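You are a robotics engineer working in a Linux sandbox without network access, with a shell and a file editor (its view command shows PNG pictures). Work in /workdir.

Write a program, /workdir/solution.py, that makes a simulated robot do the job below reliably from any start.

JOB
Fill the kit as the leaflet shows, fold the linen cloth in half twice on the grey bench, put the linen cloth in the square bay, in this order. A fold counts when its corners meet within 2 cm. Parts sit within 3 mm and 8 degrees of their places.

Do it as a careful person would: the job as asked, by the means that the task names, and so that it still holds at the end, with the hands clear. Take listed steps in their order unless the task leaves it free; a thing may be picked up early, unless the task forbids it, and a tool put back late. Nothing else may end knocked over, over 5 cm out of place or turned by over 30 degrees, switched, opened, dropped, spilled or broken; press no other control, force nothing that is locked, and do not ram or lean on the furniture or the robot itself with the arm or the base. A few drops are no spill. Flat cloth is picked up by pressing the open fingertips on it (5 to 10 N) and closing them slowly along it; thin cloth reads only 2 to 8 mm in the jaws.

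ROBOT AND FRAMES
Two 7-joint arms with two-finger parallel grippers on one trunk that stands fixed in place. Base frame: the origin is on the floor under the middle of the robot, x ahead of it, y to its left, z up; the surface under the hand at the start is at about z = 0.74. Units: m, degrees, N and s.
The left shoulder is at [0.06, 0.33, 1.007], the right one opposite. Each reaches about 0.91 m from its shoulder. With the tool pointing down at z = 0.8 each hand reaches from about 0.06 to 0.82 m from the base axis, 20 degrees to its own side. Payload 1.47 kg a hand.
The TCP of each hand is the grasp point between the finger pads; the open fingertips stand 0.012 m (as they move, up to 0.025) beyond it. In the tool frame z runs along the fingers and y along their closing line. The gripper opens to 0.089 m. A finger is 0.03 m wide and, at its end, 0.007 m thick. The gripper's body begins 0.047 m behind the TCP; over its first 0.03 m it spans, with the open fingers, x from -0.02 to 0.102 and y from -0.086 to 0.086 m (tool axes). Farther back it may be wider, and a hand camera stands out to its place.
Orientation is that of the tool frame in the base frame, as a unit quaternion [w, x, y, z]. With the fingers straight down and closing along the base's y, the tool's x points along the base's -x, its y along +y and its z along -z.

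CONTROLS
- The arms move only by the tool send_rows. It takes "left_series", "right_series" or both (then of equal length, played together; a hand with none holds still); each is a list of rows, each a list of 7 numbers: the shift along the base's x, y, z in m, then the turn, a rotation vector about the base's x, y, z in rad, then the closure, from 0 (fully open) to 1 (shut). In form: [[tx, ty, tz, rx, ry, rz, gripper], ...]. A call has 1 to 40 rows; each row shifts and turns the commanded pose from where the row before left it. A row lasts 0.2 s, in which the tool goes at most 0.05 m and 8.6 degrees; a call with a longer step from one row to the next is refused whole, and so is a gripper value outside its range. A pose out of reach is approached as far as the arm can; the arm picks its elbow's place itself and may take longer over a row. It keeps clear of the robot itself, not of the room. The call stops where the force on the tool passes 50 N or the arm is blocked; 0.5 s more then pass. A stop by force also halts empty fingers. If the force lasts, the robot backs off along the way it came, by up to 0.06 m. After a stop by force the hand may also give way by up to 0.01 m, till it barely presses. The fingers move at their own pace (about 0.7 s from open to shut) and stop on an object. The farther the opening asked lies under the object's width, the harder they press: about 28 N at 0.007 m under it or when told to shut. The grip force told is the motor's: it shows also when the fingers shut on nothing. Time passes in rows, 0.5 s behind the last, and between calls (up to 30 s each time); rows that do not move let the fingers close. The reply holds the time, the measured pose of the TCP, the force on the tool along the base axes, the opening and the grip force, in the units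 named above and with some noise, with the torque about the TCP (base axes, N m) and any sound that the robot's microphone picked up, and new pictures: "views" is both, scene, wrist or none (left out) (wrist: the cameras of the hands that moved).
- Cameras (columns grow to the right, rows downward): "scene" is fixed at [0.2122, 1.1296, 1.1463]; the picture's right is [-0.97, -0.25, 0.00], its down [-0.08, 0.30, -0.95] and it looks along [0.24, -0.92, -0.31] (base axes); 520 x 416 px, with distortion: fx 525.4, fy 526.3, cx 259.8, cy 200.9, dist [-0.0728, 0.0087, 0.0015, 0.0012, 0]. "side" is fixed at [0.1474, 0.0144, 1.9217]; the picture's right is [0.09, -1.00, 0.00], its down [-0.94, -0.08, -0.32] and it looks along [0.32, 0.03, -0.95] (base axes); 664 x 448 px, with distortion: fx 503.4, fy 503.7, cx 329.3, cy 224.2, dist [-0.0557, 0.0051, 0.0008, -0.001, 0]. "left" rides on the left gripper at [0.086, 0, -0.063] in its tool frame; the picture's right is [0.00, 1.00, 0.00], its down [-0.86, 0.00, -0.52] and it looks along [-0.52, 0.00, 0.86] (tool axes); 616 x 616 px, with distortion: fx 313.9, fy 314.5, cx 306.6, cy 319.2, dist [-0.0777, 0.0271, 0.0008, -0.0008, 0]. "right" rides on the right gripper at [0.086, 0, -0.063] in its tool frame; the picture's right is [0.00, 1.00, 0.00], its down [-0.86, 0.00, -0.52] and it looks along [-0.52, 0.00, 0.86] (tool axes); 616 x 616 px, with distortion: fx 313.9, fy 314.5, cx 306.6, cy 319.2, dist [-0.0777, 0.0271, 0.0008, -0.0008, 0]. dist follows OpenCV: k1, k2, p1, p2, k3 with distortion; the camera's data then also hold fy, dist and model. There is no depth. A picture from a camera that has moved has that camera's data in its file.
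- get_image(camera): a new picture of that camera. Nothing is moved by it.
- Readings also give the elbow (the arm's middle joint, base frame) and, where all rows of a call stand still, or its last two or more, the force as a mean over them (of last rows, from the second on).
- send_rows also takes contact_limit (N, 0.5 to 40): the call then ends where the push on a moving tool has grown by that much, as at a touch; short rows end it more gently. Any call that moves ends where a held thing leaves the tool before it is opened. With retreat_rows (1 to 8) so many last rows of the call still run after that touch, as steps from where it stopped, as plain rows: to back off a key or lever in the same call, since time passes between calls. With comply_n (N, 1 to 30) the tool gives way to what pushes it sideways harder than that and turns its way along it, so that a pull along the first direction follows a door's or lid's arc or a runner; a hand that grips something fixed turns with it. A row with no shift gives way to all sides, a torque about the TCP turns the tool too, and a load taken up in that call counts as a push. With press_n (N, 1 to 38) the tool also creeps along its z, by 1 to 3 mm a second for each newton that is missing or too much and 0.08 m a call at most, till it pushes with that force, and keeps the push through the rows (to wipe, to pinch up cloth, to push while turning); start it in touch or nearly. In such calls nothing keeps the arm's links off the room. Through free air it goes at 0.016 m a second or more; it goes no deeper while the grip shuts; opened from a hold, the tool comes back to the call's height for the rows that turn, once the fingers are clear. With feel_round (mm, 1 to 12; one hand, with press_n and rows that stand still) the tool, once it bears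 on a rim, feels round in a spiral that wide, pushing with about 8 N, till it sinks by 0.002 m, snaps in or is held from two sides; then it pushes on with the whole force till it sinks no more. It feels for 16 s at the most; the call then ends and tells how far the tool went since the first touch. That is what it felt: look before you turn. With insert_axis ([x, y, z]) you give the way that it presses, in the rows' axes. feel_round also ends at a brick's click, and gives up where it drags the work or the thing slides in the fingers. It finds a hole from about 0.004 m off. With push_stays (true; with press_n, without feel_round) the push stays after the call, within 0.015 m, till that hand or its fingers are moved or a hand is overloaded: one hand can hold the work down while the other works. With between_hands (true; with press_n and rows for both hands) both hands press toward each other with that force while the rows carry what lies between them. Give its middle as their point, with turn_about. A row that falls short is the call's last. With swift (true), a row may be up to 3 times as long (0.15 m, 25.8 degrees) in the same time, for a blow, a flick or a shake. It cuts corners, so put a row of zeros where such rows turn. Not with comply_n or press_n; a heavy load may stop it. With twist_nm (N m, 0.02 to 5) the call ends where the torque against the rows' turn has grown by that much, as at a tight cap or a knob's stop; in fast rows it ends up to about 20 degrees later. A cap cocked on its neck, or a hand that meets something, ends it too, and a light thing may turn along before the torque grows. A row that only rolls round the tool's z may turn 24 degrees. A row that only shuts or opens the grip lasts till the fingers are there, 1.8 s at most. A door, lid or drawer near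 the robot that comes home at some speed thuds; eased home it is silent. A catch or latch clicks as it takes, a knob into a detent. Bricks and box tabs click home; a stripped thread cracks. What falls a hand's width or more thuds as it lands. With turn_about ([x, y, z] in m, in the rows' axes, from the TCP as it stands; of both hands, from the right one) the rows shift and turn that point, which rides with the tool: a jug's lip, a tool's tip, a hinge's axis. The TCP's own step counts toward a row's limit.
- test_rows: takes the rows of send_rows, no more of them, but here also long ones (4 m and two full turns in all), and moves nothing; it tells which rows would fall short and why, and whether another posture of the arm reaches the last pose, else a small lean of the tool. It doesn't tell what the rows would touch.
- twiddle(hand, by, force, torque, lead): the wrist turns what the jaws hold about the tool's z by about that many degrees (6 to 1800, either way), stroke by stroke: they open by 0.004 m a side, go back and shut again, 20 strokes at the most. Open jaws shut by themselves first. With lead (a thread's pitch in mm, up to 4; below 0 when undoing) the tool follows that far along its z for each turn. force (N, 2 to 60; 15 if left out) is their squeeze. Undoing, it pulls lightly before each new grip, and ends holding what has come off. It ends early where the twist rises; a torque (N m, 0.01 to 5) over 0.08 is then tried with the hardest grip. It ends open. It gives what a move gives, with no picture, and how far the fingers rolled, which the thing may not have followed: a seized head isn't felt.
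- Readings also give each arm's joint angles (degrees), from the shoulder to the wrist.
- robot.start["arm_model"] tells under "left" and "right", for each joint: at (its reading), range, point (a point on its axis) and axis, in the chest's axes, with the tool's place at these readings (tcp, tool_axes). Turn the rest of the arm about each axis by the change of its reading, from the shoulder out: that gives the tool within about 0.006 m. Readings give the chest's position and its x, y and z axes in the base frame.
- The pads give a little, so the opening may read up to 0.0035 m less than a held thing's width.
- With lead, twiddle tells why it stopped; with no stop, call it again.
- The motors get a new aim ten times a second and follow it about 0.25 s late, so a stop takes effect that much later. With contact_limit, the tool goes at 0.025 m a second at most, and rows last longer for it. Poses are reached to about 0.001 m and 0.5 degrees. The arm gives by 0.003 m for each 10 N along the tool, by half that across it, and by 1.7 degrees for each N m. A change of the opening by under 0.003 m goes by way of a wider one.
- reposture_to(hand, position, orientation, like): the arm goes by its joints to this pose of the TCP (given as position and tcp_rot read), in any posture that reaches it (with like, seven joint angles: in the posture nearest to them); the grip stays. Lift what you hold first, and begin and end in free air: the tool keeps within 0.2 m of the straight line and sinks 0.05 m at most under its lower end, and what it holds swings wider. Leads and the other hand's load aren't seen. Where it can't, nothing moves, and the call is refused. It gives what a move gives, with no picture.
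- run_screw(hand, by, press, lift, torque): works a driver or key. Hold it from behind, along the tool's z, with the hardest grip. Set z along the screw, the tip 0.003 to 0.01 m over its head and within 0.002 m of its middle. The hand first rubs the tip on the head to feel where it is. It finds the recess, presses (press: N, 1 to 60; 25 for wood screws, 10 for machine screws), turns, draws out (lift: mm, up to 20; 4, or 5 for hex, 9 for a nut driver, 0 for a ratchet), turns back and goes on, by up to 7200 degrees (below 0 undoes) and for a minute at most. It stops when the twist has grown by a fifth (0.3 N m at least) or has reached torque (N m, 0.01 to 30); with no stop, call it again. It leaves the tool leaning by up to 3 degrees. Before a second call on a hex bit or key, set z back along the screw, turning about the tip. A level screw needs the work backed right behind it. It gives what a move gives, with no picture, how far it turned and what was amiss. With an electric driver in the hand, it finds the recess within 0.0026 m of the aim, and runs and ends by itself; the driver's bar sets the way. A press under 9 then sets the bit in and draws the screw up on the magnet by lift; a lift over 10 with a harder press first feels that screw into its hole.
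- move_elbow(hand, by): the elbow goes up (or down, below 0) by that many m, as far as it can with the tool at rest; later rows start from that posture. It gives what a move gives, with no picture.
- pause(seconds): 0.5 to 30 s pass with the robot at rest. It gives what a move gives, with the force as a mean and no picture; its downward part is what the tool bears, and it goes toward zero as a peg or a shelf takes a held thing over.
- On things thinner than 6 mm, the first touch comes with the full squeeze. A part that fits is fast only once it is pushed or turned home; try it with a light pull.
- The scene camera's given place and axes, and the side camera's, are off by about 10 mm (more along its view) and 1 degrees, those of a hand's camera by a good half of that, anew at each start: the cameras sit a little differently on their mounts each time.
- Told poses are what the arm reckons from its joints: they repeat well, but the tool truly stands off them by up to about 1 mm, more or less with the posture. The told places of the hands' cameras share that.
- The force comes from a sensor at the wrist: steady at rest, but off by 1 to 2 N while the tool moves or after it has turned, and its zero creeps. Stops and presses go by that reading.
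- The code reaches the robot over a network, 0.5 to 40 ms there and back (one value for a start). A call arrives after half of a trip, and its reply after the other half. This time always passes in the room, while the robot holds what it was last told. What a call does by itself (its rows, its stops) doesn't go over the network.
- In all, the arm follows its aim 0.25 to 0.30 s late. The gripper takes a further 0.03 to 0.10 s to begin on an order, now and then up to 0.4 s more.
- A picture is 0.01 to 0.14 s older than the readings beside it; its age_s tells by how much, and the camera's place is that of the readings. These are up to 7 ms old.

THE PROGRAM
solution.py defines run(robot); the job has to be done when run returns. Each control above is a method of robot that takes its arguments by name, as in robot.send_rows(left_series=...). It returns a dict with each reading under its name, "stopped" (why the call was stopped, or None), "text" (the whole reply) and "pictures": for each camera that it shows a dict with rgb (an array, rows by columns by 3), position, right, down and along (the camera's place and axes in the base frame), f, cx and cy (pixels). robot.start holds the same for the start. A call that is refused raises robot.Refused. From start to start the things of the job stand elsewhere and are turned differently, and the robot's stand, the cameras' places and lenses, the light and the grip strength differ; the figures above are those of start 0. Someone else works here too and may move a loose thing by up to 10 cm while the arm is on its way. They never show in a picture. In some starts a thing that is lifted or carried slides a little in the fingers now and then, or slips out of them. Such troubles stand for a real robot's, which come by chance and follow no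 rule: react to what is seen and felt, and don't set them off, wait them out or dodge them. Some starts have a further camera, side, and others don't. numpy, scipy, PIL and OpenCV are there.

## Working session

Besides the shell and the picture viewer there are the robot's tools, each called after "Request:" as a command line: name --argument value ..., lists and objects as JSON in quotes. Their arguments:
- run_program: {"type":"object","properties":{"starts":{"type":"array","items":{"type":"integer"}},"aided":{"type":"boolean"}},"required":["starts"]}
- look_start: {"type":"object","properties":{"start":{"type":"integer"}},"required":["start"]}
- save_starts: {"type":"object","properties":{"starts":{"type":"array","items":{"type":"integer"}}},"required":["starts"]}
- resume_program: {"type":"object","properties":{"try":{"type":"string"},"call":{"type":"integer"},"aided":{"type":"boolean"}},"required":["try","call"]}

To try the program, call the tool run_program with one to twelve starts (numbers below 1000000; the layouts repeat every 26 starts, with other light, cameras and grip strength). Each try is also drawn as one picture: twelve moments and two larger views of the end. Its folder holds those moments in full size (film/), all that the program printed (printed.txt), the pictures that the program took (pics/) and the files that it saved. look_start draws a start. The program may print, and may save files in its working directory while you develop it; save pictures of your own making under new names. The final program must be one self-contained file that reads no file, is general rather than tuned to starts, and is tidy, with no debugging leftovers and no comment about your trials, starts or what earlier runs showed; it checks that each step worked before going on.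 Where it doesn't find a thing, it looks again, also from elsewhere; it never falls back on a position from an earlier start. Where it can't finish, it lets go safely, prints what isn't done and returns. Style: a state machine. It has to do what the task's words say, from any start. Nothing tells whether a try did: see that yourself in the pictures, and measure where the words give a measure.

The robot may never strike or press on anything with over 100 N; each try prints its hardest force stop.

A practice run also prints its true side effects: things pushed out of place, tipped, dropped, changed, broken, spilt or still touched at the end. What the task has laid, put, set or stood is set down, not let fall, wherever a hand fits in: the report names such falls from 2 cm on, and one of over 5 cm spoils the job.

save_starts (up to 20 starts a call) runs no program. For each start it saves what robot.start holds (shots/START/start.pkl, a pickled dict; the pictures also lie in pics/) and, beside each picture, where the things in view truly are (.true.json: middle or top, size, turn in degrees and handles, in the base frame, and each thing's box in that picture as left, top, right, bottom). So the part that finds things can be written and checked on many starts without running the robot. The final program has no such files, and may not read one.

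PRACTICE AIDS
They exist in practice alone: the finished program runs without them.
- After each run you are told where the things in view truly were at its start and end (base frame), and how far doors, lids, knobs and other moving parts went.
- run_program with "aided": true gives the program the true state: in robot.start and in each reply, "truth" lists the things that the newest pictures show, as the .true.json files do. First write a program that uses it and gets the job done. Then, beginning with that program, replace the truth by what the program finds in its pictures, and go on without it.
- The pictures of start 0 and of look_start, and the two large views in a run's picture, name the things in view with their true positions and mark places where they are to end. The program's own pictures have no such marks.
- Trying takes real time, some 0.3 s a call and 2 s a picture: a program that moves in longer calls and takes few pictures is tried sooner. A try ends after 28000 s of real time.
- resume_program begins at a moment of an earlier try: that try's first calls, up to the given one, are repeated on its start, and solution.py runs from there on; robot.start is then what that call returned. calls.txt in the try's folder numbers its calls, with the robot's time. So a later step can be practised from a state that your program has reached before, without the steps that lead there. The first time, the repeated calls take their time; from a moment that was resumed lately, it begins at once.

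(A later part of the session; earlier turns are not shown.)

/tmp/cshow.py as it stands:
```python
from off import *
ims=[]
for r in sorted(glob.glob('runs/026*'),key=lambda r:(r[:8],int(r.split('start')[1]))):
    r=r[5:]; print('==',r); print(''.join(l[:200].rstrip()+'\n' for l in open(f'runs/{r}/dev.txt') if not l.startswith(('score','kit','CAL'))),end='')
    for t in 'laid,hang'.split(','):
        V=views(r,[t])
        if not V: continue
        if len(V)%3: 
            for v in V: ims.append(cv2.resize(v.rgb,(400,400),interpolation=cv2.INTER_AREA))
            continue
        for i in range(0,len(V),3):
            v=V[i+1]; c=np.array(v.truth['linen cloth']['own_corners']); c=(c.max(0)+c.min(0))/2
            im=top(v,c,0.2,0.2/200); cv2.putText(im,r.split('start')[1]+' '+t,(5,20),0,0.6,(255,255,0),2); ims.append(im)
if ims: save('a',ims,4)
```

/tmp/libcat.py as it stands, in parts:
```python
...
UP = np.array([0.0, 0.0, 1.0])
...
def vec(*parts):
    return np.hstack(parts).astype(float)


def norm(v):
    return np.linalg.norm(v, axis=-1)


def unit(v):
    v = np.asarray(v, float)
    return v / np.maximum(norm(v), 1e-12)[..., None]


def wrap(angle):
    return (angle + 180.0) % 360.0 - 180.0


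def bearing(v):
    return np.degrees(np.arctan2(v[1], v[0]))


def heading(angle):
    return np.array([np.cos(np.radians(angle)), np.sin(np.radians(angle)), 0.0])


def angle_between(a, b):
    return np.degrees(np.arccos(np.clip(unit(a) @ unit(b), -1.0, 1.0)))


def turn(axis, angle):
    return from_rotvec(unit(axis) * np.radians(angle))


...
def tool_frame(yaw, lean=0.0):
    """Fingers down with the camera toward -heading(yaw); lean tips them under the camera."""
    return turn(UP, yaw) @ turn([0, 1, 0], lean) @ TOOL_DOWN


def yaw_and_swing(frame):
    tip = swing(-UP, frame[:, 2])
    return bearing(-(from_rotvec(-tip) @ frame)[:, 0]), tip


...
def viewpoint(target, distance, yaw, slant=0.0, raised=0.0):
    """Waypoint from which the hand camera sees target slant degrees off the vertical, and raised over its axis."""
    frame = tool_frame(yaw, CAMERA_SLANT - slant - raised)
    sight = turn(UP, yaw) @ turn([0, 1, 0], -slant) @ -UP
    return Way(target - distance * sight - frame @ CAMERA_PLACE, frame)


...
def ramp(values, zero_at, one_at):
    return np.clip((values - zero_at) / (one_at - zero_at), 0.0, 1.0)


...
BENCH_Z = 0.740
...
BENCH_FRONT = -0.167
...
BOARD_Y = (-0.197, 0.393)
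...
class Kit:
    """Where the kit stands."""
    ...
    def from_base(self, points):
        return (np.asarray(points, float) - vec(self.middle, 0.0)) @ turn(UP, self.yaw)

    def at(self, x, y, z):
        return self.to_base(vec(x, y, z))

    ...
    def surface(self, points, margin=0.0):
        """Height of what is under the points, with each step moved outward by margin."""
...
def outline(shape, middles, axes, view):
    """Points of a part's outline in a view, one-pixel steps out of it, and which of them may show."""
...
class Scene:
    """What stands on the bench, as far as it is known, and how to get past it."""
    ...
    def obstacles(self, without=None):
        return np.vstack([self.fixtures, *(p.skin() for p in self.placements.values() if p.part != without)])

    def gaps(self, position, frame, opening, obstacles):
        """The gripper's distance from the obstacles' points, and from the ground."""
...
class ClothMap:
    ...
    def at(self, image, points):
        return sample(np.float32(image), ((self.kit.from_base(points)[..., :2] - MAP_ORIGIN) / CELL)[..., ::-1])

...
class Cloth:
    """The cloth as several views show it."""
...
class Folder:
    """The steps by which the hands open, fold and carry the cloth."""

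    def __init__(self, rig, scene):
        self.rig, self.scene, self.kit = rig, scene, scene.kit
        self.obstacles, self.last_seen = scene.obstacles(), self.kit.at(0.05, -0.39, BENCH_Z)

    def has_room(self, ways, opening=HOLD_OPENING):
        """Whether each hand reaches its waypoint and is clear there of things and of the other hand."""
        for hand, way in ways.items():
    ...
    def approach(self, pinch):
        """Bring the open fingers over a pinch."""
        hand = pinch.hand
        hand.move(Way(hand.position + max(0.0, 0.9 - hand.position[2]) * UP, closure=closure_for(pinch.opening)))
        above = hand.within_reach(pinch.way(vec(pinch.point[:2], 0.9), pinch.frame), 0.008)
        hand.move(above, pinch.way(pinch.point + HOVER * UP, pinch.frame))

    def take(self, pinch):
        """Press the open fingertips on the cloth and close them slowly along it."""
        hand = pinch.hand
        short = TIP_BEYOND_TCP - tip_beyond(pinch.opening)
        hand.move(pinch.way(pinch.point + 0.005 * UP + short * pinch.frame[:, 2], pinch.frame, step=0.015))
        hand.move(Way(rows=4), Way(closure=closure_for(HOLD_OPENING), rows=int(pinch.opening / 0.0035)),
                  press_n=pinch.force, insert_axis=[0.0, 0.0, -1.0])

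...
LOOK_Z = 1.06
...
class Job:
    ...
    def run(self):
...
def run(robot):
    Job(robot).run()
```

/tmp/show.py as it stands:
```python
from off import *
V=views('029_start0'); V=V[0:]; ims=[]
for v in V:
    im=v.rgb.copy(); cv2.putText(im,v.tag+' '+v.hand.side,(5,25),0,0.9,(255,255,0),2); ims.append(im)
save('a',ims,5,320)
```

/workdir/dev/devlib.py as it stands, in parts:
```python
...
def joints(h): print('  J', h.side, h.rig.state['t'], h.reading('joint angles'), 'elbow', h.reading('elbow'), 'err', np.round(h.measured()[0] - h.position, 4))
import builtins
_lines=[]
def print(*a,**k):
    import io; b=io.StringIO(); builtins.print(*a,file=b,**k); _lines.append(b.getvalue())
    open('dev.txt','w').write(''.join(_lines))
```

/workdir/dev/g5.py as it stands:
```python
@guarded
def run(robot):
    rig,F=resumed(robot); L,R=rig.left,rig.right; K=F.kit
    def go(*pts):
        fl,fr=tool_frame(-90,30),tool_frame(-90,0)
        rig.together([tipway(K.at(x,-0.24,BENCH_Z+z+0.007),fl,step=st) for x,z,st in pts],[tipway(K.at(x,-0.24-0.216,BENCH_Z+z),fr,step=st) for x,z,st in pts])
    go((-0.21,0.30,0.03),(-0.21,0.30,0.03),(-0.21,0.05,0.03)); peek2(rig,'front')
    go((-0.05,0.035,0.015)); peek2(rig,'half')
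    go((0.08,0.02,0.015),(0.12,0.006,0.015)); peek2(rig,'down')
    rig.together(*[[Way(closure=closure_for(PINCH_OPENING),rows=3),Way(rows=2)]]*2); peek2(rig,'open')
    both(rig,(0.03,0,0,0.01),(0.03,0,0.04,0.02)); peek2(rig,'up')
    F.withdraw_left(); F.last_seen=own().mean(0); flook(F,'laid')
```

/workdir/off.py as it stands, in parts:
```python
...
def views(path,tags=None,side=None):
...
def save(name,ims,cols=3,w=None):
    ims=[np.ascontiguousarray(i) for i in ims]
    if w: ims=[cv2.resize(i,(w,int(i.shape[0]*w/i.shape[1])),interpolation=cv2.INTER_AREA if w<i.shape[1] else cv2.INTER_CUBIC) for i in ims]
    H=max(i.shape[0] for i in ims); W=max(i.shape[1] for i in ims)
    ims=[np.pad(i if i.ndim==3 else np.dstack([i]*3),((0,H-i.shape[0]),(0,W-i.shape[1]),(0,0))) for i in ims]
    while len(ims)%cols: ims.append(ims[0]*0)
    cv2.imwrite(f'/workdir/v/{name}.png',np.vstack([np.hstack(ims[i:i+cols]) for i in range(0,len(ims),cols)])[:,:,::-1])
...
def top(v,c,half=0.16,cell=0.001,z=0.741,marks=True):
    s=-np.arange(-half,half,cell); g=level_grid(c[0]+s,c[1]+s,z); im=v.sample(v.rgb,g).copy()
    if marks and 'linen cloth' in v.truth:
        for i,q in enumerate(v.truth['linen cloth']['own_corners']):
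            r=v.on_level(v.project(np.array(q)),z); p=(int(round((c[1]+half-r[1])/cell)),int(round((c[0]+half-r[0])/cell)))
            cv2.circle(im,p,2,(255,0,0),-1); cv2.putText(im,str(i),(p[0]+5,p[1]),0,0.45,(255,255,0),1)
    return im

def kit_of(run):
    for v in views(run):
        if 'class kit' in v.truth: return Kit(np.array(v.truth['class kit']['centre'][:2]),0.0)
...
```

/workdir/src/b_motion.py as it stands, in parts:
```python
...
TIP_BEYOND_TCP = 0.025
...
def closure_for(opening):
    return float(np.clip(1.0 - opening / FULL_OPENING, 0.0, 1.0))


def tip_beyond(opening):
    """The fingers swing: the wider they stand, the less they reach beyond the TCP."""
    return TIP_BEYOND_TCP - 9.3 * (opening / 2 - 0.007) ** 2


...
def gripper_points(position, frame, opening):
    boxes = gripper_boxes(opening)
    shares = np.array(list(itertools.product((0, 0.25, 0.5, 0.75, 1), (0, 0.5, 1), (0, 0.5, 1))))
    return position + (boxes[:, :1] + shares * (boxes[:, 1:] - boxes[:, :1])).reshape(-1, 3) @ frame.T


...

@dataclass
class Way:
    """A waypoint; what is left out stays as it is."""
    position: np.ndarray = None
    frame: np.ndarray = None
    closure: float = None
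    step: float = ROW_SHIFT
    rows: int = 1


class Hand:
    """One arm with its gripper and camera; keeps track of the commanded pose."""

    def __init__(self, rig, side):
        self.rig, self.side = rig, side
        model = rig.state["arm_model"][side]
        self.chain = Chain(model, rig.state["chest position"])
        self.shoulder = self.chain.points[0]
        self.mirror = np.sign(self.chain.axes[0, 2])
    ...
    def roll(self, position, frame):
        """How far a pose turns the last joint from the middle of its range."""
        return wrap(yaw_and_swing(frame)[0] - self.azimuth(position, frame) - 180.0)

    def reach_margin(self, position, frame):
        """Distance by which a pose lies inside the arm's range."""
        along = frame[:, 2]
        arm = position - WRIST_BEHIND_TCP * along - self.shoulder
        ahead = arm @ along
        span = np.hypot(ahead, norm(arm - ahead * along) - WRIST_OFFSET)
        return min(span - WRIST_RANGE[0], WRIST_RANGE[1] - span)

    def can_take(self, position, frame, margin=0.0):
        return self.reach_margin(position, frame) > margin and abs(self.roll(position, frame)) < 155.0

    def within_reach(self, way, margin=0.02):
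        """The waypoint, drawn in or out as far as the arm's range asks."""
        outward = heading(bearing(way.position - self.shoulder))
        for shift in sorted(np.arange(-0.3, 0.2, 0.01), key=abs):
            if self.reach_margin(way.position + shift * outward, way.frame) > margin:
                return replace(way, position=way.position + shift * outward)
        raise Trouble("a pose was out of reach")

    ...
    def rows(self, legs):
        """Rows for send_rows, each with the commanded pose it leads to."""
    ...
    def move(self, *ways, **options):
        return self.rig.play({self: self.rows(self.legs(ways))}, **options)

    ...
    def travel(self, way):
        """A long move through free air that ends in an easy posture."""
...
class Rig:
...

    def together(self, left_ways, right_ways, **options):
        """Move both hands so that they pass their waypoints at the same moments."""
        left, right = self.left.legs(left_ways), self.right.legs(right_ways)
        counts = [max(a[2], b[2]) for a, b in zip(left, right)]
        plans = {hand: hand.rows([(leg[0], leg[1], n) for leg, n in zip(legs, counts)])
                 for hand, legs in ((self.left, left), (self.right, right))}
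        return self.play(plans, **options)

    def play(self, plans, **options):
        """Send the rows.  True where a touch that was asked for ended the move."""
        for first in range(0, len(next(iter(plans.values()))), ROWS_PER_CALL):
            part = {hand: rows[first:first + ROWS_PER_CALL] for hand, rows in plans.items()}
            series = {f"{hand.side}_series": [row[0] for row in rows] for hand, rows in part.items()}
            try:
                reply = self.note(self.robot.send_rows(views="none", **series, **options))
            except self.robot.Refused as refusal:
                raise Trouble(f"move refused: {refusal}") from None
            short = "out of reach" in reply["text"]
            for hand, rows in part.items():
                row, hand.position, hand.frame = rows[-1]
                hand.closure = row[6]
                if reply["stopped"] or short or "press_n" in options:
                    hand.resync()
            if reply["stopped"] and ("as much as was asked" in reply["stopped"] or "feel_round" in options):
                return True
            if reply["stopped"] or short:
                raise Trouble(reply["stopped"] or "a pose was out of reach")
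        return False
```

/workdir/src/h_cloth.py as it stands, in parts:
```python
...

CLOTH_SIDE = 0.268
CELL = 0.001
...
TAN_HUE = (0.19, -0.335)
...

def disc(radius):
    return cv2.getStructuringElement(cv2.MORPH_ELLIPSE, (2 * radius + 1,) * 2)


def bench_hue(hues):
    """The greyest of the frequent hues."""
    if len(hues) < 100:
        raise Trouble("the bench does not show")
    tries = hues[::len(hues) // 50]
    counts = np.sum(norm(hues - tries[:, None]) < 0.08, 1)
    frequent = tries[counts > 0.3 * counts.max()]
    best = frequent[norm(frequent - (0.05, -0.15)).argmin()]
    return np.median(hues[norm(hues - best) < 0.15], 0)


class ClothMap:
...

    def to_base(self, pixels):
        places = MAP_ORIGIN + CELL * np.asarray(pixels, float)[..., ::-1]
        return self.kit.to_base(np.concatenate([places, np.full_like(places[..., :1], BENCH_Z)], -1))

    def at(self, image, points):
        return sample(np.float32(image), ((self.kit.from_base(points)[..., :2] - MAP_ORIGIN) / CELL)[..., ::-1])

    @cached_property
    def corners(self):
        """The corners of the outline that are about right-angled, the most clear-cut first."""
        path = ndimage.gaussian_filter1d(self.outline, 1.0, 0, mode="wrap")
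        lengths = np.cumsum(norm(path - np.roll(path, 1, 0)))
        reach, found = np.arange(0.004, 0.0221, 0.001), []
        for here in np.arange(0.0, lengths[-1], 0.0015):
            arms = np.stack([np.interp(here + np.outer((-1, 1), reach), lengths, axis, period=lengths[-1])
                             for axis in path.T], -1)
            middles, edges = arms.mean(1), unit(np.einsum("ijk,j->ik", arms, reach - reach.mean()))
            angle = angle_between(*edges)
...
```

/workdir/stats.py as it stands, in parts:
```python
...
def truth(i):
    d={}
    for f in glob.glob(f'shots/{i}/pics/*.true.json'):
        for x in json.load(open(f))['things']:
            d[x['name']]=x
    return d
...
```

View /workdir/v/a.png

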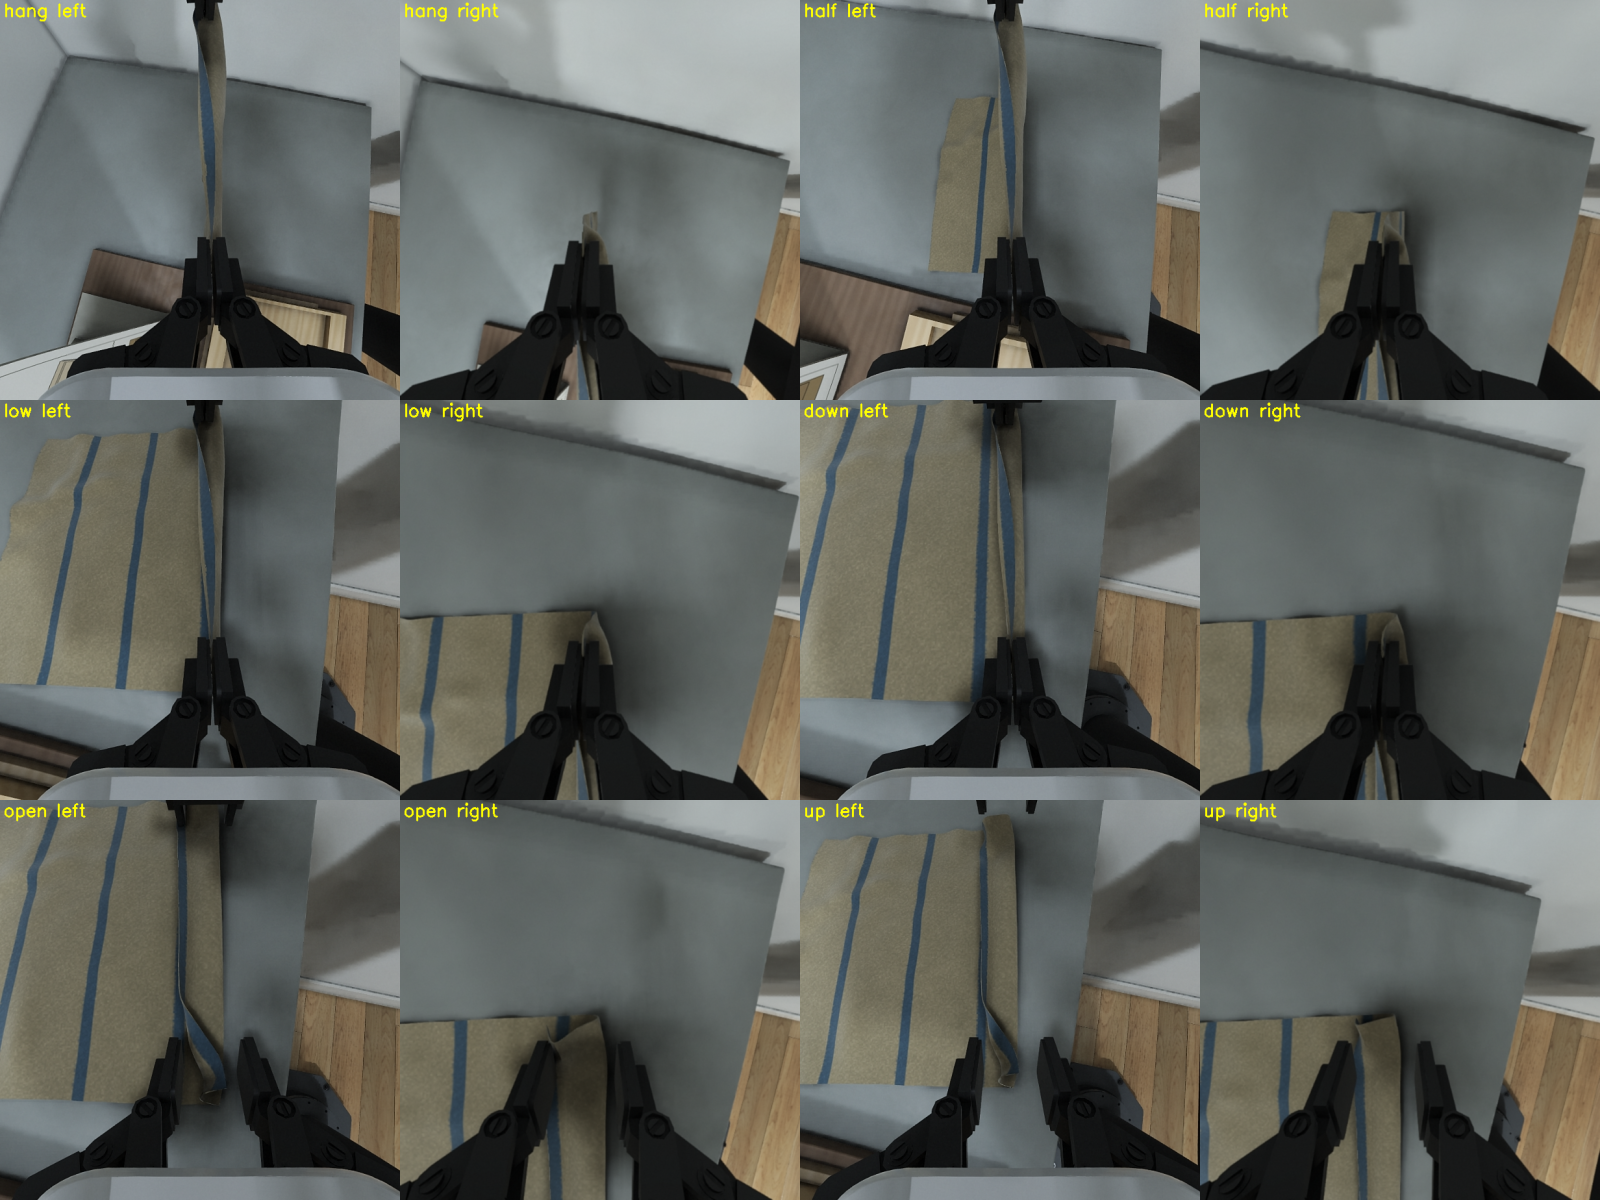

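```bash
cd /workdir && sed -i 's/tool_frame(-90,30),tool_frame(-90,0)/tool_frame(90,35),tool_frame(90,15)/' dev/g5.py && sed -i 's/^import builtins/import builtins/' dev/devlib.py && sed -i 's#^./py /tmp/show.py#rm -f v/a.png; ./py /tmp/show.py#' show && sed -i 's#^./py /tmp/cshow.py#rm -f v/a.png; ./py /tmp/cshow.py#' cshow && ./rs 026_start0 dev/g5.py
```

```text
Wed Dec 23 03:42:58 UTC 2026
```

Request:
resume_program --try "026_start0" --call 36 --aided true

```text
start 0: the program ran to its end; ended at 115 s after 37 calls; force stops 0; side effects: none; picture: runs/030_start0/film.png
truly, at the start (base frame, m): green gel jar middle [0.432, 0.355, 0.766], turned -100.0 degrees; blue gel jar middle [0.445, 0.298, 0.766], turned 0.0 degrees; pink gel jar middle [0.364, 0.533, 0.754], turned -78.0 degrees; purple gel jar middle [0.515, 0.377, 0.766], turned 95.0 degrees; beige gel jar middle [0.505, 0.295, 0.766], turned 107.0 degrees; ring mould middle [0.427, 0.523, 0.751], turned 147.0 degrees; mixing beaker middle [0.626, 0.405, 0.772], turned 27.0 degrees; gloss bottle middle [0.385, 0.438, 0.791], turned 125.0 degrees; yellow tint bottle middle [0.377, 0.35, 0.787], turned -49.0 degrees; red tint bottle middle [0.666, 0.339, 0.787], turned 37.0 degrees; small resin bottle middle [0.588, 0.497, 0.787], turned 167.0 degrees; linen cloth middle [0.571, -0.324, 0.76], its own corners [[0.644, -0.424, 0.741], [0.592, -0.345, 0.741], [0.525, -0.253, 0.741], [0.463, -0.361, 0.741]], 25% lying open; grey bench top [0.735, 0.205, 0.74], turned -90.0 degrees; square bay top [0.512, -0.006, 0.757], turned -90.0 degrees; class kit middle [0.512, 0.077, 0.762], turned -90.0 degrees; kit board middle [0.63, 0.175, 0.75], turned -90.0 degrees
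truly, at the end (base frame, m): green gel jar middle [0.432, 0.355, 0.766], turned -100.0 degrees; blue gel jar middle [0.445, 0.298, 0.766], turned 0.0 degrees; pink gel jar middle [0.364, 0.533, 0.754], turned -78.0 degrees; purple gel jar middle [0.515, 0.377, 0.766], turned 95.0 degrees; beige gel jar middle [0.505, 0.295, 0.766], turned 107.0 degrees; ring mould middle [0.427, 0.523, 0.751], turned 147.0 degrees; mixing beaker middle [0.626, 0.405, 0.772], turned 27.0 degrees; gloss bottle middle [0.385, 0.438, 0.791], turned 125.0 degrees; yellow tint bottle middle [0.377, 0.35, 0.787], turned -49.0 degrees; red tint bottle middle [0.666, 0.339, 0.787], turned 37.0 degrees; small resin bottle middle [0.588, 0.497, 0.787], turned 167.0 degrees; linen cloth middle [0.521, -0.259, 0.741], its own corners [[0.656, -0.394, 0.741], [0.389, -0.39, 0.741], [0.385, -0.12, 0.741], [0.637, -0.129, 0.756]], 96% lying open; grey bench top [0.735, 0.205, 0.74], turned -90.0 degrees; square bay top [0.512, -0.006, 0.757], turned -90.0 degrees; class kit middle [0.512, 0.077, 0.762], turned -90.0 degrees; kit board middle [0.63, 0.175, 0.75], turned -90.0 degrees
```

```bash
cd /workdir && ./show 030_start0 0 5 320
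```

```text
front 0.1 0.809 z [58, -183, -187, 56] 01:242 02:371 03:266 12:264 13:347 23:244
     left 3 tip [ 0.301 -0.161  0.797] corner-tip [-2. 27.  0.]
     right 0 tip [ 0.3   -0.377  0.79 ] corner-tip [  1. -23.   9.]
half 0.53 0.794 z [42, -106, -109, 40] 01:204 02:340 03:267 12:262 13:321 23:192
     left 3 tip [ 0.461 -0.162  0.782] corner-tip [-3. 29. -1.]
     right 0 tip [ 0.46  -0.378  0.775] corner-tip [  2. -22.   8.]
down 0.91 0.764 z [14, 0, 0, 10] 01:246 02:372 03:266 12:271 13:353 23:243
     left 3 tip [ 0.631 -0.162  0.753] corner-tip [-4. 29. -2.]
     right 0 tip [ 0.63  -0.378  0.746] corner-tip [  1. -21.   9.]
open 0.94 0.758 z [0, 0, 0, 7] 01:263 02:384 03:264 12:270 13:338 23:226
     left 3 tip [ 0.631 -0.162  0.753] corner-tip [-21.  27.  -5.]
     right 0 tip [ 0.63  -0.378  0.746] corner-tip [ 22. -18.  -5.]
up 0.96 0.756 z [0, 0, 0, 15] 01:267 02:385 03:266 12:270 13:360 23:253
     left 3 tip [ 0.661 -0.162  0.793] corner-tip [-24.  33. -37.]
     right 0 tip [ 0.66  -0.378  0.786] corner-tip [ -4. -16. -45.]
laid 0.96 0.756 z [0, 0, 0, 15] 01:267 02:385 03:266 12:270 13:360 23:253
   area 0.913 ['p0.59/-0/c2:2', 'p0.29/-0/c3:19', 'S0.32/2/c3:113', 'p0.27/-0/c1:2', 'S0.14/-0/c2:69']
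```

View /workdir/v/a.png

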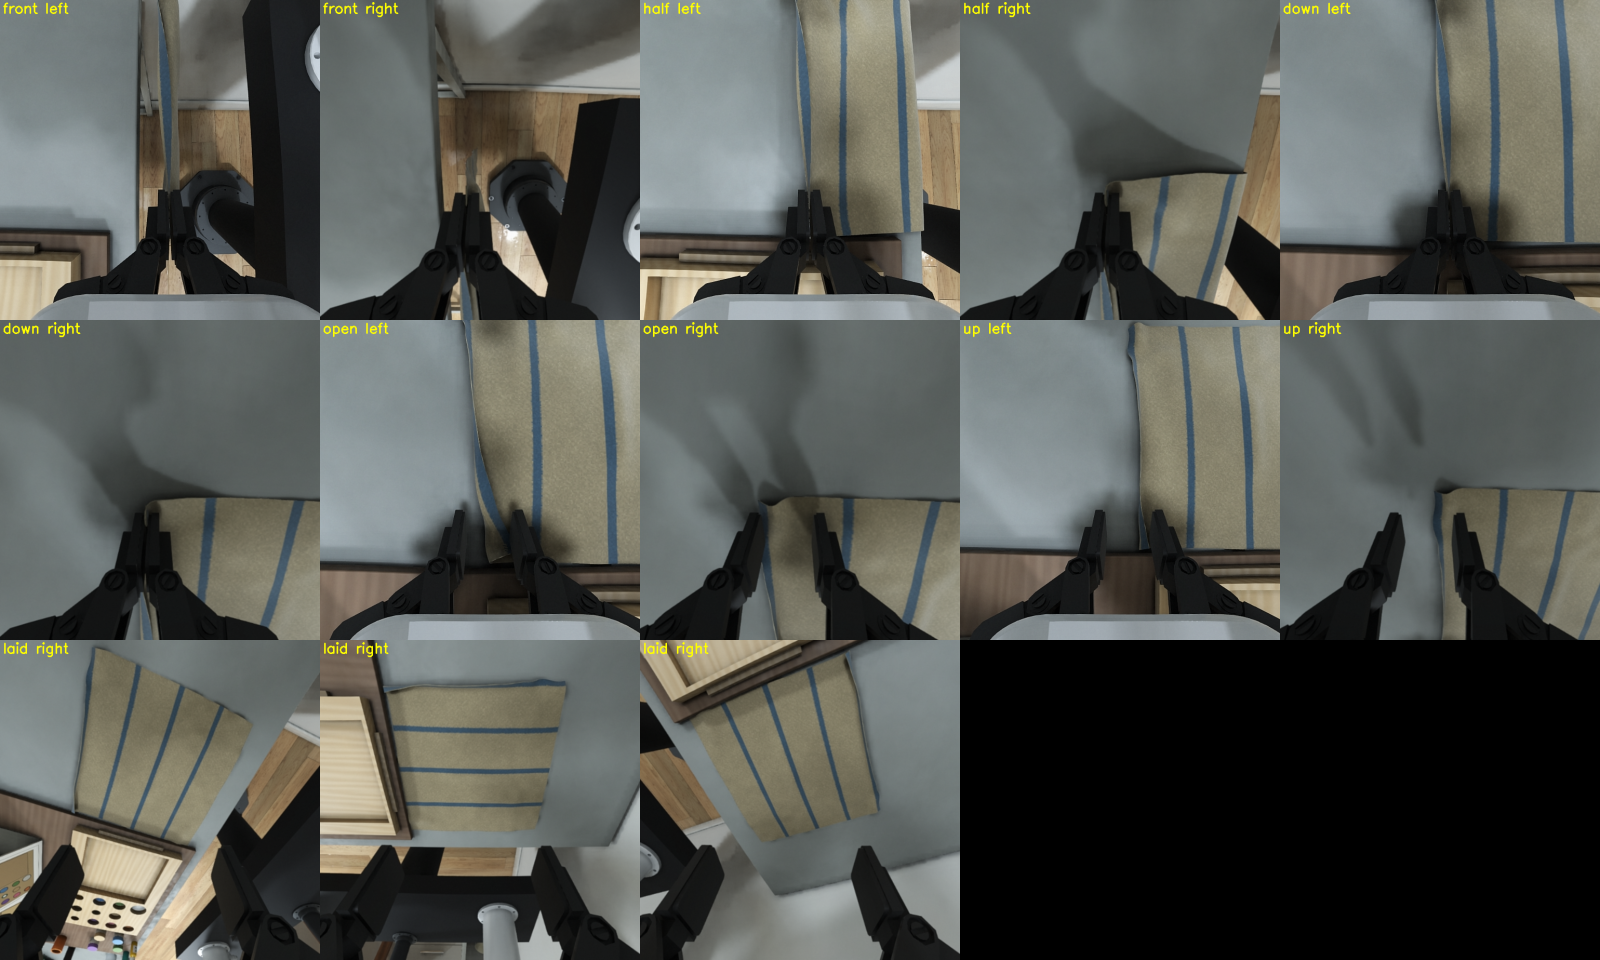

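```bash
cd /workdir && cat > /tmp/s.py <<'F'
from off import *
V=views('030_start0',['laid']); kit=Kit(vec(0.512,0.077),0.0)
cl=Cloth(V,kit); C=np.array(V[0].truth['linen cloth']['own_corners']); print(C)
u=unit((C[0]-C[1])*(1,1,0)); m=(C[1]+C[2])/2
s=np.arange(-0.01,0.29,0.001)
for k in cl.maps:
    b=np.mean([k.at(k.blue,m+np.outer(s,u)+t*np.cross(u,UP)) for t in (-0.05,0,0.05)],0); c=k.at(k.cloth,m+np.outer(s,u))
    e=np.diff(np.int8(b>0.5)); print(s[np.nonzero(e)]*1000+0.5, s[np.nonzero(np.diff(np.int8(c>0.5)))]*1000+0.5)
ims=[np.uint8(np.dstack([k.cloth,k.shown*0.3,k.blue])*255)[::-1,::-1] for k in cl.maps+[cl.map]]
save('a',ims,4,400)
F
./py /tmp/s.py
```

```text
[[ 0.656 -0.394  0.741]
 [ 0.389 -0.39   0.741]
 [ 0.385 -0.12   0.741]
 [ 0.637 -0.129  0.756]]
[ 57.5  63.5 125.5 132.5 193.5 200.5] [ -2.5 257.5]
[ -3.5  55.5  65.5 123.5 134.5 192.5 201.5 256.5] [ -2.5  54.5  65.5 122.5 133.5 191.5 201.5 256.5]
[ -3.5  55.5  65.5 123.5 134.5 191.5 201.5 256.5] [ -2.5  54.5  65.5 123.5 133.5 191.5 201.5 256.5]
```

View /workdir/v/a.png

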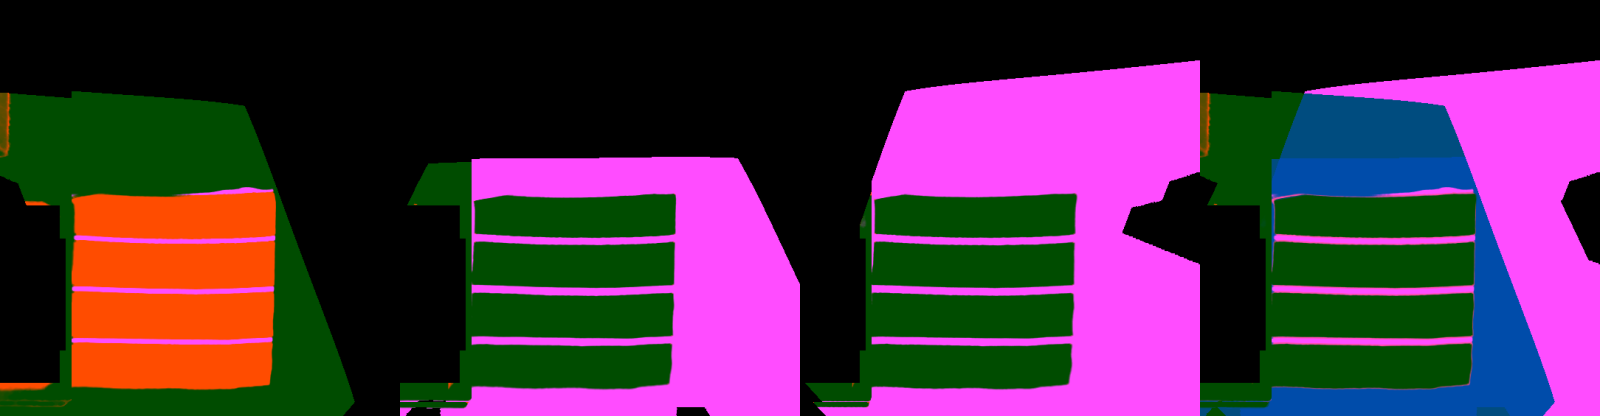

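```bash
cd /workdir && python3 - <<'F'
s=open('src/h_cloth.py').read()
s=s.replace('CLOTH_SIDE = 0.268','CLOTH_SIDE = 0.27')
s=s.replace('"""The greyest of the frequent hues."""','"""The least tan of the frequent hues."""')
s=s.replace("best = frequent[norm(frequent - (0.05, -0.15)).argmin()]","best = frequent[np.argmin(frequent @ TAN_HUE)]")
s=s.replace('''def disc(radius):''','''@dataclass
class Box:
    """The smallest rectangle around the cloth's outline."""
    middle: np.ndarray
    back: np.ndarray  # toward the edge that trailed when the cloth was laid
    depth: float
    width: float

    @property
    def across(self):
        return np.cross(self.back, UP)

    def at(self, back, across):
        """The point at these shares of the way from the middle to the sides."""
        return self.middle + back * self.depth / 2 * self.back + across * self.width / 2 * self.across


def disc(radius):''')
s=s.replace('''    @cached_property
    def corners(self):
        """The corners of the outline that are about''','''    def box(self, toward):
        (x, y), size, angle = cv2.minAreaRect(np.float32(self.outline[:, :2]))
        quarters = round(wrap(bearing(toward) - angle) / 90.0)
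        return Box(vec(x, y, BENCH_Z), heading(angle + 90.0 * quarters), size[quarters % 2], size[1 - quarters % 2])

    def gap(self, point):
        return norm(self.outline - point).min()

    @cached_property
    def corners(self):
        """The corners of the outline that are about''')
open('src/h_cloth.py','w').write(s)
F
cat > src/i_folder.py <<'F'
# --------------------------------------------------------------------------
# Handling the cloth
# --------------------------------------------------------------------------

HOLD_OPENING = 0.001
HOVER = 0.08
FREE_Z = 0.9
ATTITUDES = np.array(list(itertools.product((0, 180), range(-60, 61, 15), (0, 15, 30, 42, -15))))


def fingertips_at(point, frame, **options):
    """Waypoint that has the lowest edge of the shut fingertips at a point."""
    low_side = -0.015 * np.clip(frame[2, 0] / 0.17, -1.0, 1.0)
    return Way(point - frame @ vec(low_side, 0.0, TIP_BEYOND_TCP), frame, **options)


@dataclass
class Pinch:
    """Where a hand takes the cloth, and the way in which the ridge between its pads should run."""
    hand: Hand
    point: np.ndarray
    ridge: float
    opening: float
    slack: float = 0.0  # by how much the ridge may run askew
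    force: float = 7.0


@dataclass
class Course:
    """A way to draw hanging cloth out flat: the nips' path, and on which side of it the cloth comes to lie."""
    path: np.ndarray
    yaw: float
    side: int
    cost: float

    @property
    def back(self):
        return self.side * heading(self.yaw)


@dataclass
class Carry:
    """One hand's share in laying the cloth: the tool's frame at the pinch, and the waypoints after the lift."""
    pinch: Pinch
    frame: np.ndarray
    ways: list
    cost: float

    def over_pinch(self, height, **options):
        return fingertips_at(self.pinch.point + height * UP, self.frame, **options)


def trailing_path(length, run):
    """Distances short of the end, and heights, by which cloth that hangs this long is laid and dragged taut."""
    shares = np.array([1.0, 0.75, 0.5, 0.25, 0.1])
    return np.array([(run + 0.02, length + 0.04), *zip(run * shares, length * shares ** 0.8), (0.015, 0.01), (0.0, 0.003)])


def combing_path(length, run):
    """Likewise for cloth that is lowered in front of the bench and drawn in over its edge."""
    return np.array([(run, length + 0.06), (run, 0.05), (0.05, 0.025), (0.015, 0.01), (0.0, 0.003)])


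class Folder:
    """The steps by which the hands open, fold and carry the cloth."""

    def __init__(self, rig, scene):
        self.rig, self.scene, self.kit = rig, scene, scene.kit
        self.obstacles, self.last_seen = scene.obstacles(), self.kit.at(0.05, -0.39, BENCH_Z)
        self.back = heading(0.0)

    def has_room(self, ways, opening):
        """Whether the hands at these waypoints are clear of things and of each other."""
        for way in ways:
            others = [gripper_points(other.position, other.frame, opening) for other in ways if other is not way]
            gap, height = self.scene.gaps(way.position, way.frame, opening, np.vstack([self.obstacles, *others]))
            if gap < 0.02 or height < -0.003:
                return False
        return True

    def courses(self, depth, width, flap):
        """Ways to lay cloth of this size on the bench, when it hangs by a flap of its leading edge."""
        length = depth - flap
        for yaw, farther, side in itertools.product((0, 12, 24, 36), (0.0, 0.05, 0.1), (1, -1)):
            half = abs(turn(UP, yaw)) @ vec(depth, width, 0.0) / 2
            middle = vec(BENCH_FRONT + 0.022 + half[0] + farther, BOARD_Y[0] - 0.022 - half[1], BENCH_Z)
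            back = side * heading(yaw)
            end = middle + (depth / 2 - length) * back
            if side > 0:
                paths = [(trailing_path(length, length + trail), 0.5 + (0.15 - trail) / 0.04) for trail in (0.15, 0.11, 0.07)]
            else:
                to_edge = (end[0] - BENCH_FRONT + 0.03 + abs(back[1]) * width / 2) / abs(back[0])
                paths = [(combing_path(length, to_edge), 0.0), (trailing_path(length, length + 0.11), 2.0)]
            for path, cost in paths:
                yield Course(self.kit.to_base(end + path @ np.array([back, UP])), yaw + self.kit.yaw, side,
                             cost + yaw / 24.0 + farther / 0.1)

    def attitudes(self, hand, points, ridge, slack):
        """The tool's attitudes in which a hand reaches all the points, each with its waypoints and its strain."""
        for attitude in ATTITUDES[abs(ATTITUDES[:, 1]) <= slack]:
            flip, askew, lean = attitude
            ways = [fingertips_at(point, tool_frame(ridge + flip + askew, lean), step=0.015) for point in points]
            if all(hand.can_take(way.position, way.frame, 0.008) for way in ways):
                tight = ramp(min(hand.reach_margin(way.position, way.frame) for way in ways), 0.03, 0.0)
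                yield attitude, ways, (askew / 40.0) ** 2 + (lean / 40.0) ** 2 + tight

    def stances(self, pinch):
        options = self.attitudes(pinch.hand, (pinch.point, pinch.point + HOVER * UP), pinch.ridge, pinch.slack)
        return [option for option in options if self.has_room(option[1][:1], pinch.opening)]

    def carries(self, pinch, stances, points, ridge):
        """The best ways for a hand to take a pinch along the points."""
        hand, carries = pinch.hand, []
        for attitude, ways, strain in self.attitudes(hand, points, ridge, pinch.slack):
            for at_pinch, (down, _), effort in stances:
                flipped, askew, lean = attitude - at_pinch
                rolled = hand.roll(ways[0].position, ways[0].frame) - hand.roll(down.position, down.frame)
                if not flipped and abs(rolled) < 170.0:
                    carries.append(Carry(pinch, down.frame, ways, effort + strain + (askew / 25.0) ** 2 + (lean / 20.0) ** 2))
        return sorted(carries, key=lambda carry: carry.cost)[:25]

    def plan(self, pinches, span, courses, sides=(1, -1)):
        """The best course, and each hand's carry, for pinches that are held this far apart.

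        Seen from the left hand toward the right one, side 1 is the left; the first of the sides is preferred."""
        stances, best = [self.stances(pinch) for pinch in pinches], (np.inf, None, None)
        for drawback, course in sorted(((course.cost + 4.0 * (course.side != sides[0]), course) for course in courses
                                        if course.side in sides), key=lambda option: option[0]):
            if drawback > best[0] or not all(stances):
                break
            across = heading(course.yaw - 90.0)
            points = np.vstack([course.path, course.path[-1] - pinches[0].opening * course.back])
            options = [self.carries(pinch, own, points + (share - 0.5) * span * across, course.yaw - 90.0)
                       for share, (pinch, own) in enumerate(zip(pinches, stances))]
            for carries in sorted(itertools.product(*options), key=lambda carries: sum(c.cost for c in carries))[:120]:
                cost = drawback + sum(carry.cost for carry in carries)
                moments = zip(*([carry.over_pinch(0.0), *carry.ways] for carry in carries))
                if cost < best[0] and all(self.has_room(ways, pinches[0].opening) for ways in moments):
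                    best = cost, course, carries
        return best

    def approach(self, carry):
        """Bring the open fingers over a pinch."""
        hand = carry.pinch.hand
        hand.move(Way(vec(hand.position[:2], max(hand.position[2], FREE_Z)), closure=closure_for(carry.pinch.opening)))
        hand.move(hand.within_reach(carry.over_pinch(FREE_Z - BENCH_Z - TIP_BEYOND_TCP), 0.008), carry.over_pinch(HOVER))

    def take(self, carry):
        """Press the open fingertips on the cloth and close them slowly along it."""
        pinch, down = carry.pinch, carry.over_pinch(0.005, step=0.015)
        down.position += (TIP_BEYOND_TCP - tip_beyond(pinch.opening)) * carry.frame[:, 2]
        pinch.hand.move(down)
        pinch.hand.move(Way(rows=4), Way(closure=closure_for(HOLD_OPENING), rows=int(pinch.opening / 0.0035)),
                        press_n=pinch.force, insert_axis=[0.0, 0.0, -1.0])

    def lay(self, course, carries):
        """Pinch the cloth, lift it, draw it out along the course, and stroke the pinched ridges down."""
        for step, carry in itertools.product((self.approach, self.take), carries[::-1]):
            step(carry)
        self.rig.together({carry.pinch.hand: [carry.over_pinch(HOVER, step=0.015), replace(carry.ways[0], step=0.02), Way(rows=5)]
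                           for carry in carries})
        self.rig.together({carry.pinch.hand: carry.ways[1:-1] for carry in carries})
        self.back, self.last_seen = course.back, course.path[-1] + 0.08 * course.back
        self.rig.together({carry.pinch.hand: [
            Way(closure=closure_for(carry.pinch.opening), rows=3), Way(rows=2),
            Way(carry.ways[-1].position - 0.003 * UP, step=0.008), Way(rows=2),
            Way(carry.ways[-1].position + HOVER * UP, step=0.02)] for carry in carries})
        if len(carries) == 2:
            self.withdraw_left()

    def withdraw_left(self):
        hand = self.rig.left
        hand.move(Way(hand.position + 0.04 * UP + 0.04 * heading(bearing(hand.shoulder - hand.position))))
        hand.travel(Way(vec(0.36, 0.2, LOOK_Z), tool_frame(-200.0)))

    def look(self, distance=0.32):
        hand, views = self.rig.right, []
        yaws = (-110.0, -180.0, -250.0)
        hand.move(Way(vec(hand.position[:2], max(hand.position[2], FREE_Z)), closure=0.0))
        for yaw in yaws if hand.roll(hand.position, hand.frame) > 0 else yaws[::-1]:
            way = hand.within_reach(viewpoint(self.last_seen, distance, yaw, 15.0, 12.0))
            hand.move(way) if views else hand.travel(way)
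            views.append(hand.look())
        cloth = Cloth(views, self.kit)
        self.last_seen = cloth.map.middle
        return cloth

    def plan_opening(self, first, second, edges):
        """The plan that lays the cloth out by two corners, whose given edges join them."""
        pinches = []
        for hand, corner, edge, sign in zip((self.rig.left, self.rig.right), (first, second), edges, (1, -1)):
            along, across = corner.edges[edge], corner.edges[1 - edge]
            point = corner.tip + 0.017 * along + 0.014 * across
            pinches.append(Pinch(hand, vec(point[:2], self.kit.surface(point)), bearing(sign * along), 0.035, 45.0))
        courses = list(self.courses(CLOTH_SIDE, CLOTH_SIDE, 0.03))
        return min((self.plan(pinches, 0.23, courses, [side]) for side in (1, -1)), key=lambda plan: plan[0])

    def plan_first_fold(self, cloth):
        """The plan that lifts the open cloth by its middle line and lays it with the half that trailed on top."""
        box, points = cloth.map.box(self.back), []
        for end in (-1.0, 1.0):
            local = (cloth.map.outline - box.at(0.0, end)) @ np.array([box.back, end * box.across]).T
            back = np.percentile(local[(local[:, 0] > 0.05) & (abs(local[:, 1] + 0.03) < 0.015), 0], 50) - CLOTH_SIDE / 2
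            across = np.median(local[(abs(local[:, 0] - back) < 0.02) & (local[:, 1] > -0.05), 1]) - 0.012
            points.append(box.at(0.0, end) + back * box.back + across * end * box.across)
        left, right = sorted(points, key=lambda point: norm(point - self.rig.left.shoulder))
        pinches = [Pinch(hand, point, bearing(right - left), 0.04) for hand, point in ((self.rig.left, left), (self.rig.right, right))]
        side = int(np.sign(np.cross(right - left, box.back)[2]))
        return self.plan(pinches, norm(right - left), self.courses(CLOTH_SIDE / 2, CLOTH_SIDE, 0.02), (side, -side))

    def plan_second_fold(self, cloth, opening=0.06):
        box = cloth.map.box(self.back)
        plans = [self.plan([Pinch(self.rig.right, box.middle, bearing(box.back) + flip, opening, force=10.0)], 0.0,
                           self.courses(CLOTH_SIDE / 2, CLOTH_SIDE / 2 + 0.1, opening / 2)) for flip in (0.0, 180.0)]
        return min(plans, key=lambda plan: plan[0])


F
python3 - <<'F'
s=open('/workdir/src/b_motion.py').read()
old=s[s.index('    def together('):s.index('    def play(')]
new='''    def together(self, ways, **options):
        """Move the hands so that each passes its waypoints at the same moments as the other."""
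        legs = {hand: hand.legs(own) for hand, own in ways.items()}
        counts = np.max([[leg[2] for leg in own] for own in legs.values()], 0)
        return self.play({hand: hand.rows([(*leg[:2], count) for leg, count in zip(own, counts)])
                          for hand, own in legs.items()}, **options)

'''
open('/workdir/src/b_motion.py','w').write(s.replace(old,new))
F
cat > /tmp/s.py <<'F'
from off import *
import time
for s in (0,1,2,3,4,5,6,7,9,16,22,24):
    r=f'024_start{s}'; V=views(r,['cloth']); kit=kit_of(r); rig=V[0].rig; cl=Cloth(V[:3],kit); F=Folder(rig,Scene(rig,kit))
    a,b=sorted([k for k in cl.corners if k.striped][:2],key=lambda k:norm(k.tip-rig.left.shoulder))
    t=time.time(); c,course,carries=F.plan_opening(a,b,(0,0))
    d=lambda f:(round(yaw_and_swing(f)[0]),round(angle_between(f[:,2],-UP)))
    print(s,kit.middle,round(time.time()-t,1),round(c,1),course and (course.yaw,course.side,len(course.path),course.cost,kit.from_base(course.path[-1]).round(2),[(d(k.frame),d(k.ways[0].frame)) for k in carries]))
F
./py /tmp/s.py
```

```text
0 [0.512 0.077] 10.9 2.5 (0.0, -1, 5, 0.0, array([ 0.09, -0.35,  0.74]), [((150, 30), (90, 30)), ((-106, 0), (-90, 0))])
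1 [0.462 0.127] 19.8 3.3 (0.0, -1, 5, 0.5, array([ 0.14, -0.35,  0.74]), [((-169, 30), (105, 30)), ((57, 30), (75, 30))])
2 [0.362 0.077] 30.0 3.6 (24.0, 1, 8, 1.5, array([-0.06, -0.44,  0.74]), [((123, 30), (114, 30)), ((-105, 15), (-66, 15))])
3 [ 0.412 -0.023] 13.7 1.4 (0.0, -1, 5, 0.0, array([ 0.1 , -0.35,  0.74]), [((119, 30), (90, 30)), ((-117, 15), (-90, 15))])
4 [0.512 0.077] 9.9 1.4 (0.0, -1, 5, 0.0, array([ 0.09, -0.35,  0.74]), [((115, 30), (90, 30)), ((-131, 0), (-90, 0))])
5 [0.462 0.177] 24.6 4.7 (0.0, 1, 8, 2.4999999999999996, array([-0.12, -0.35,  0.74]), [((173, 30), (105, 30)), ((-90, 15), (-90, 15))])
6 [0.512 0.027] 15.5 inf None
7 [0.512 0.127] 9.3 1.6 (0.0, -1, 5, 0.0, array([ 0.09, -0.35,  0.74]), [((-176, 30), (90, 30)), ((-78, 0), (-90, 0))])
9 [0.562 0.027] 0.1 inf None
16 [ 0.512 -0.023] 10.9 3.0 (0.0, -1, 5, 0.0, array([ 0.09, -0.35,  0.74]), [((118, 30), (105, 42)), ((-133, 0), (-90, 0))])
22 [ 0.512 -0.073] 0.1 inf None
24 [0.512 0.027] 14.6 3.2 (0.0, -1, 5, 0.0, array([ 0.09, -0.35,  0.74]), [((154, 42), (90, 42)), ((-93, 0), (-90, 0))])
```

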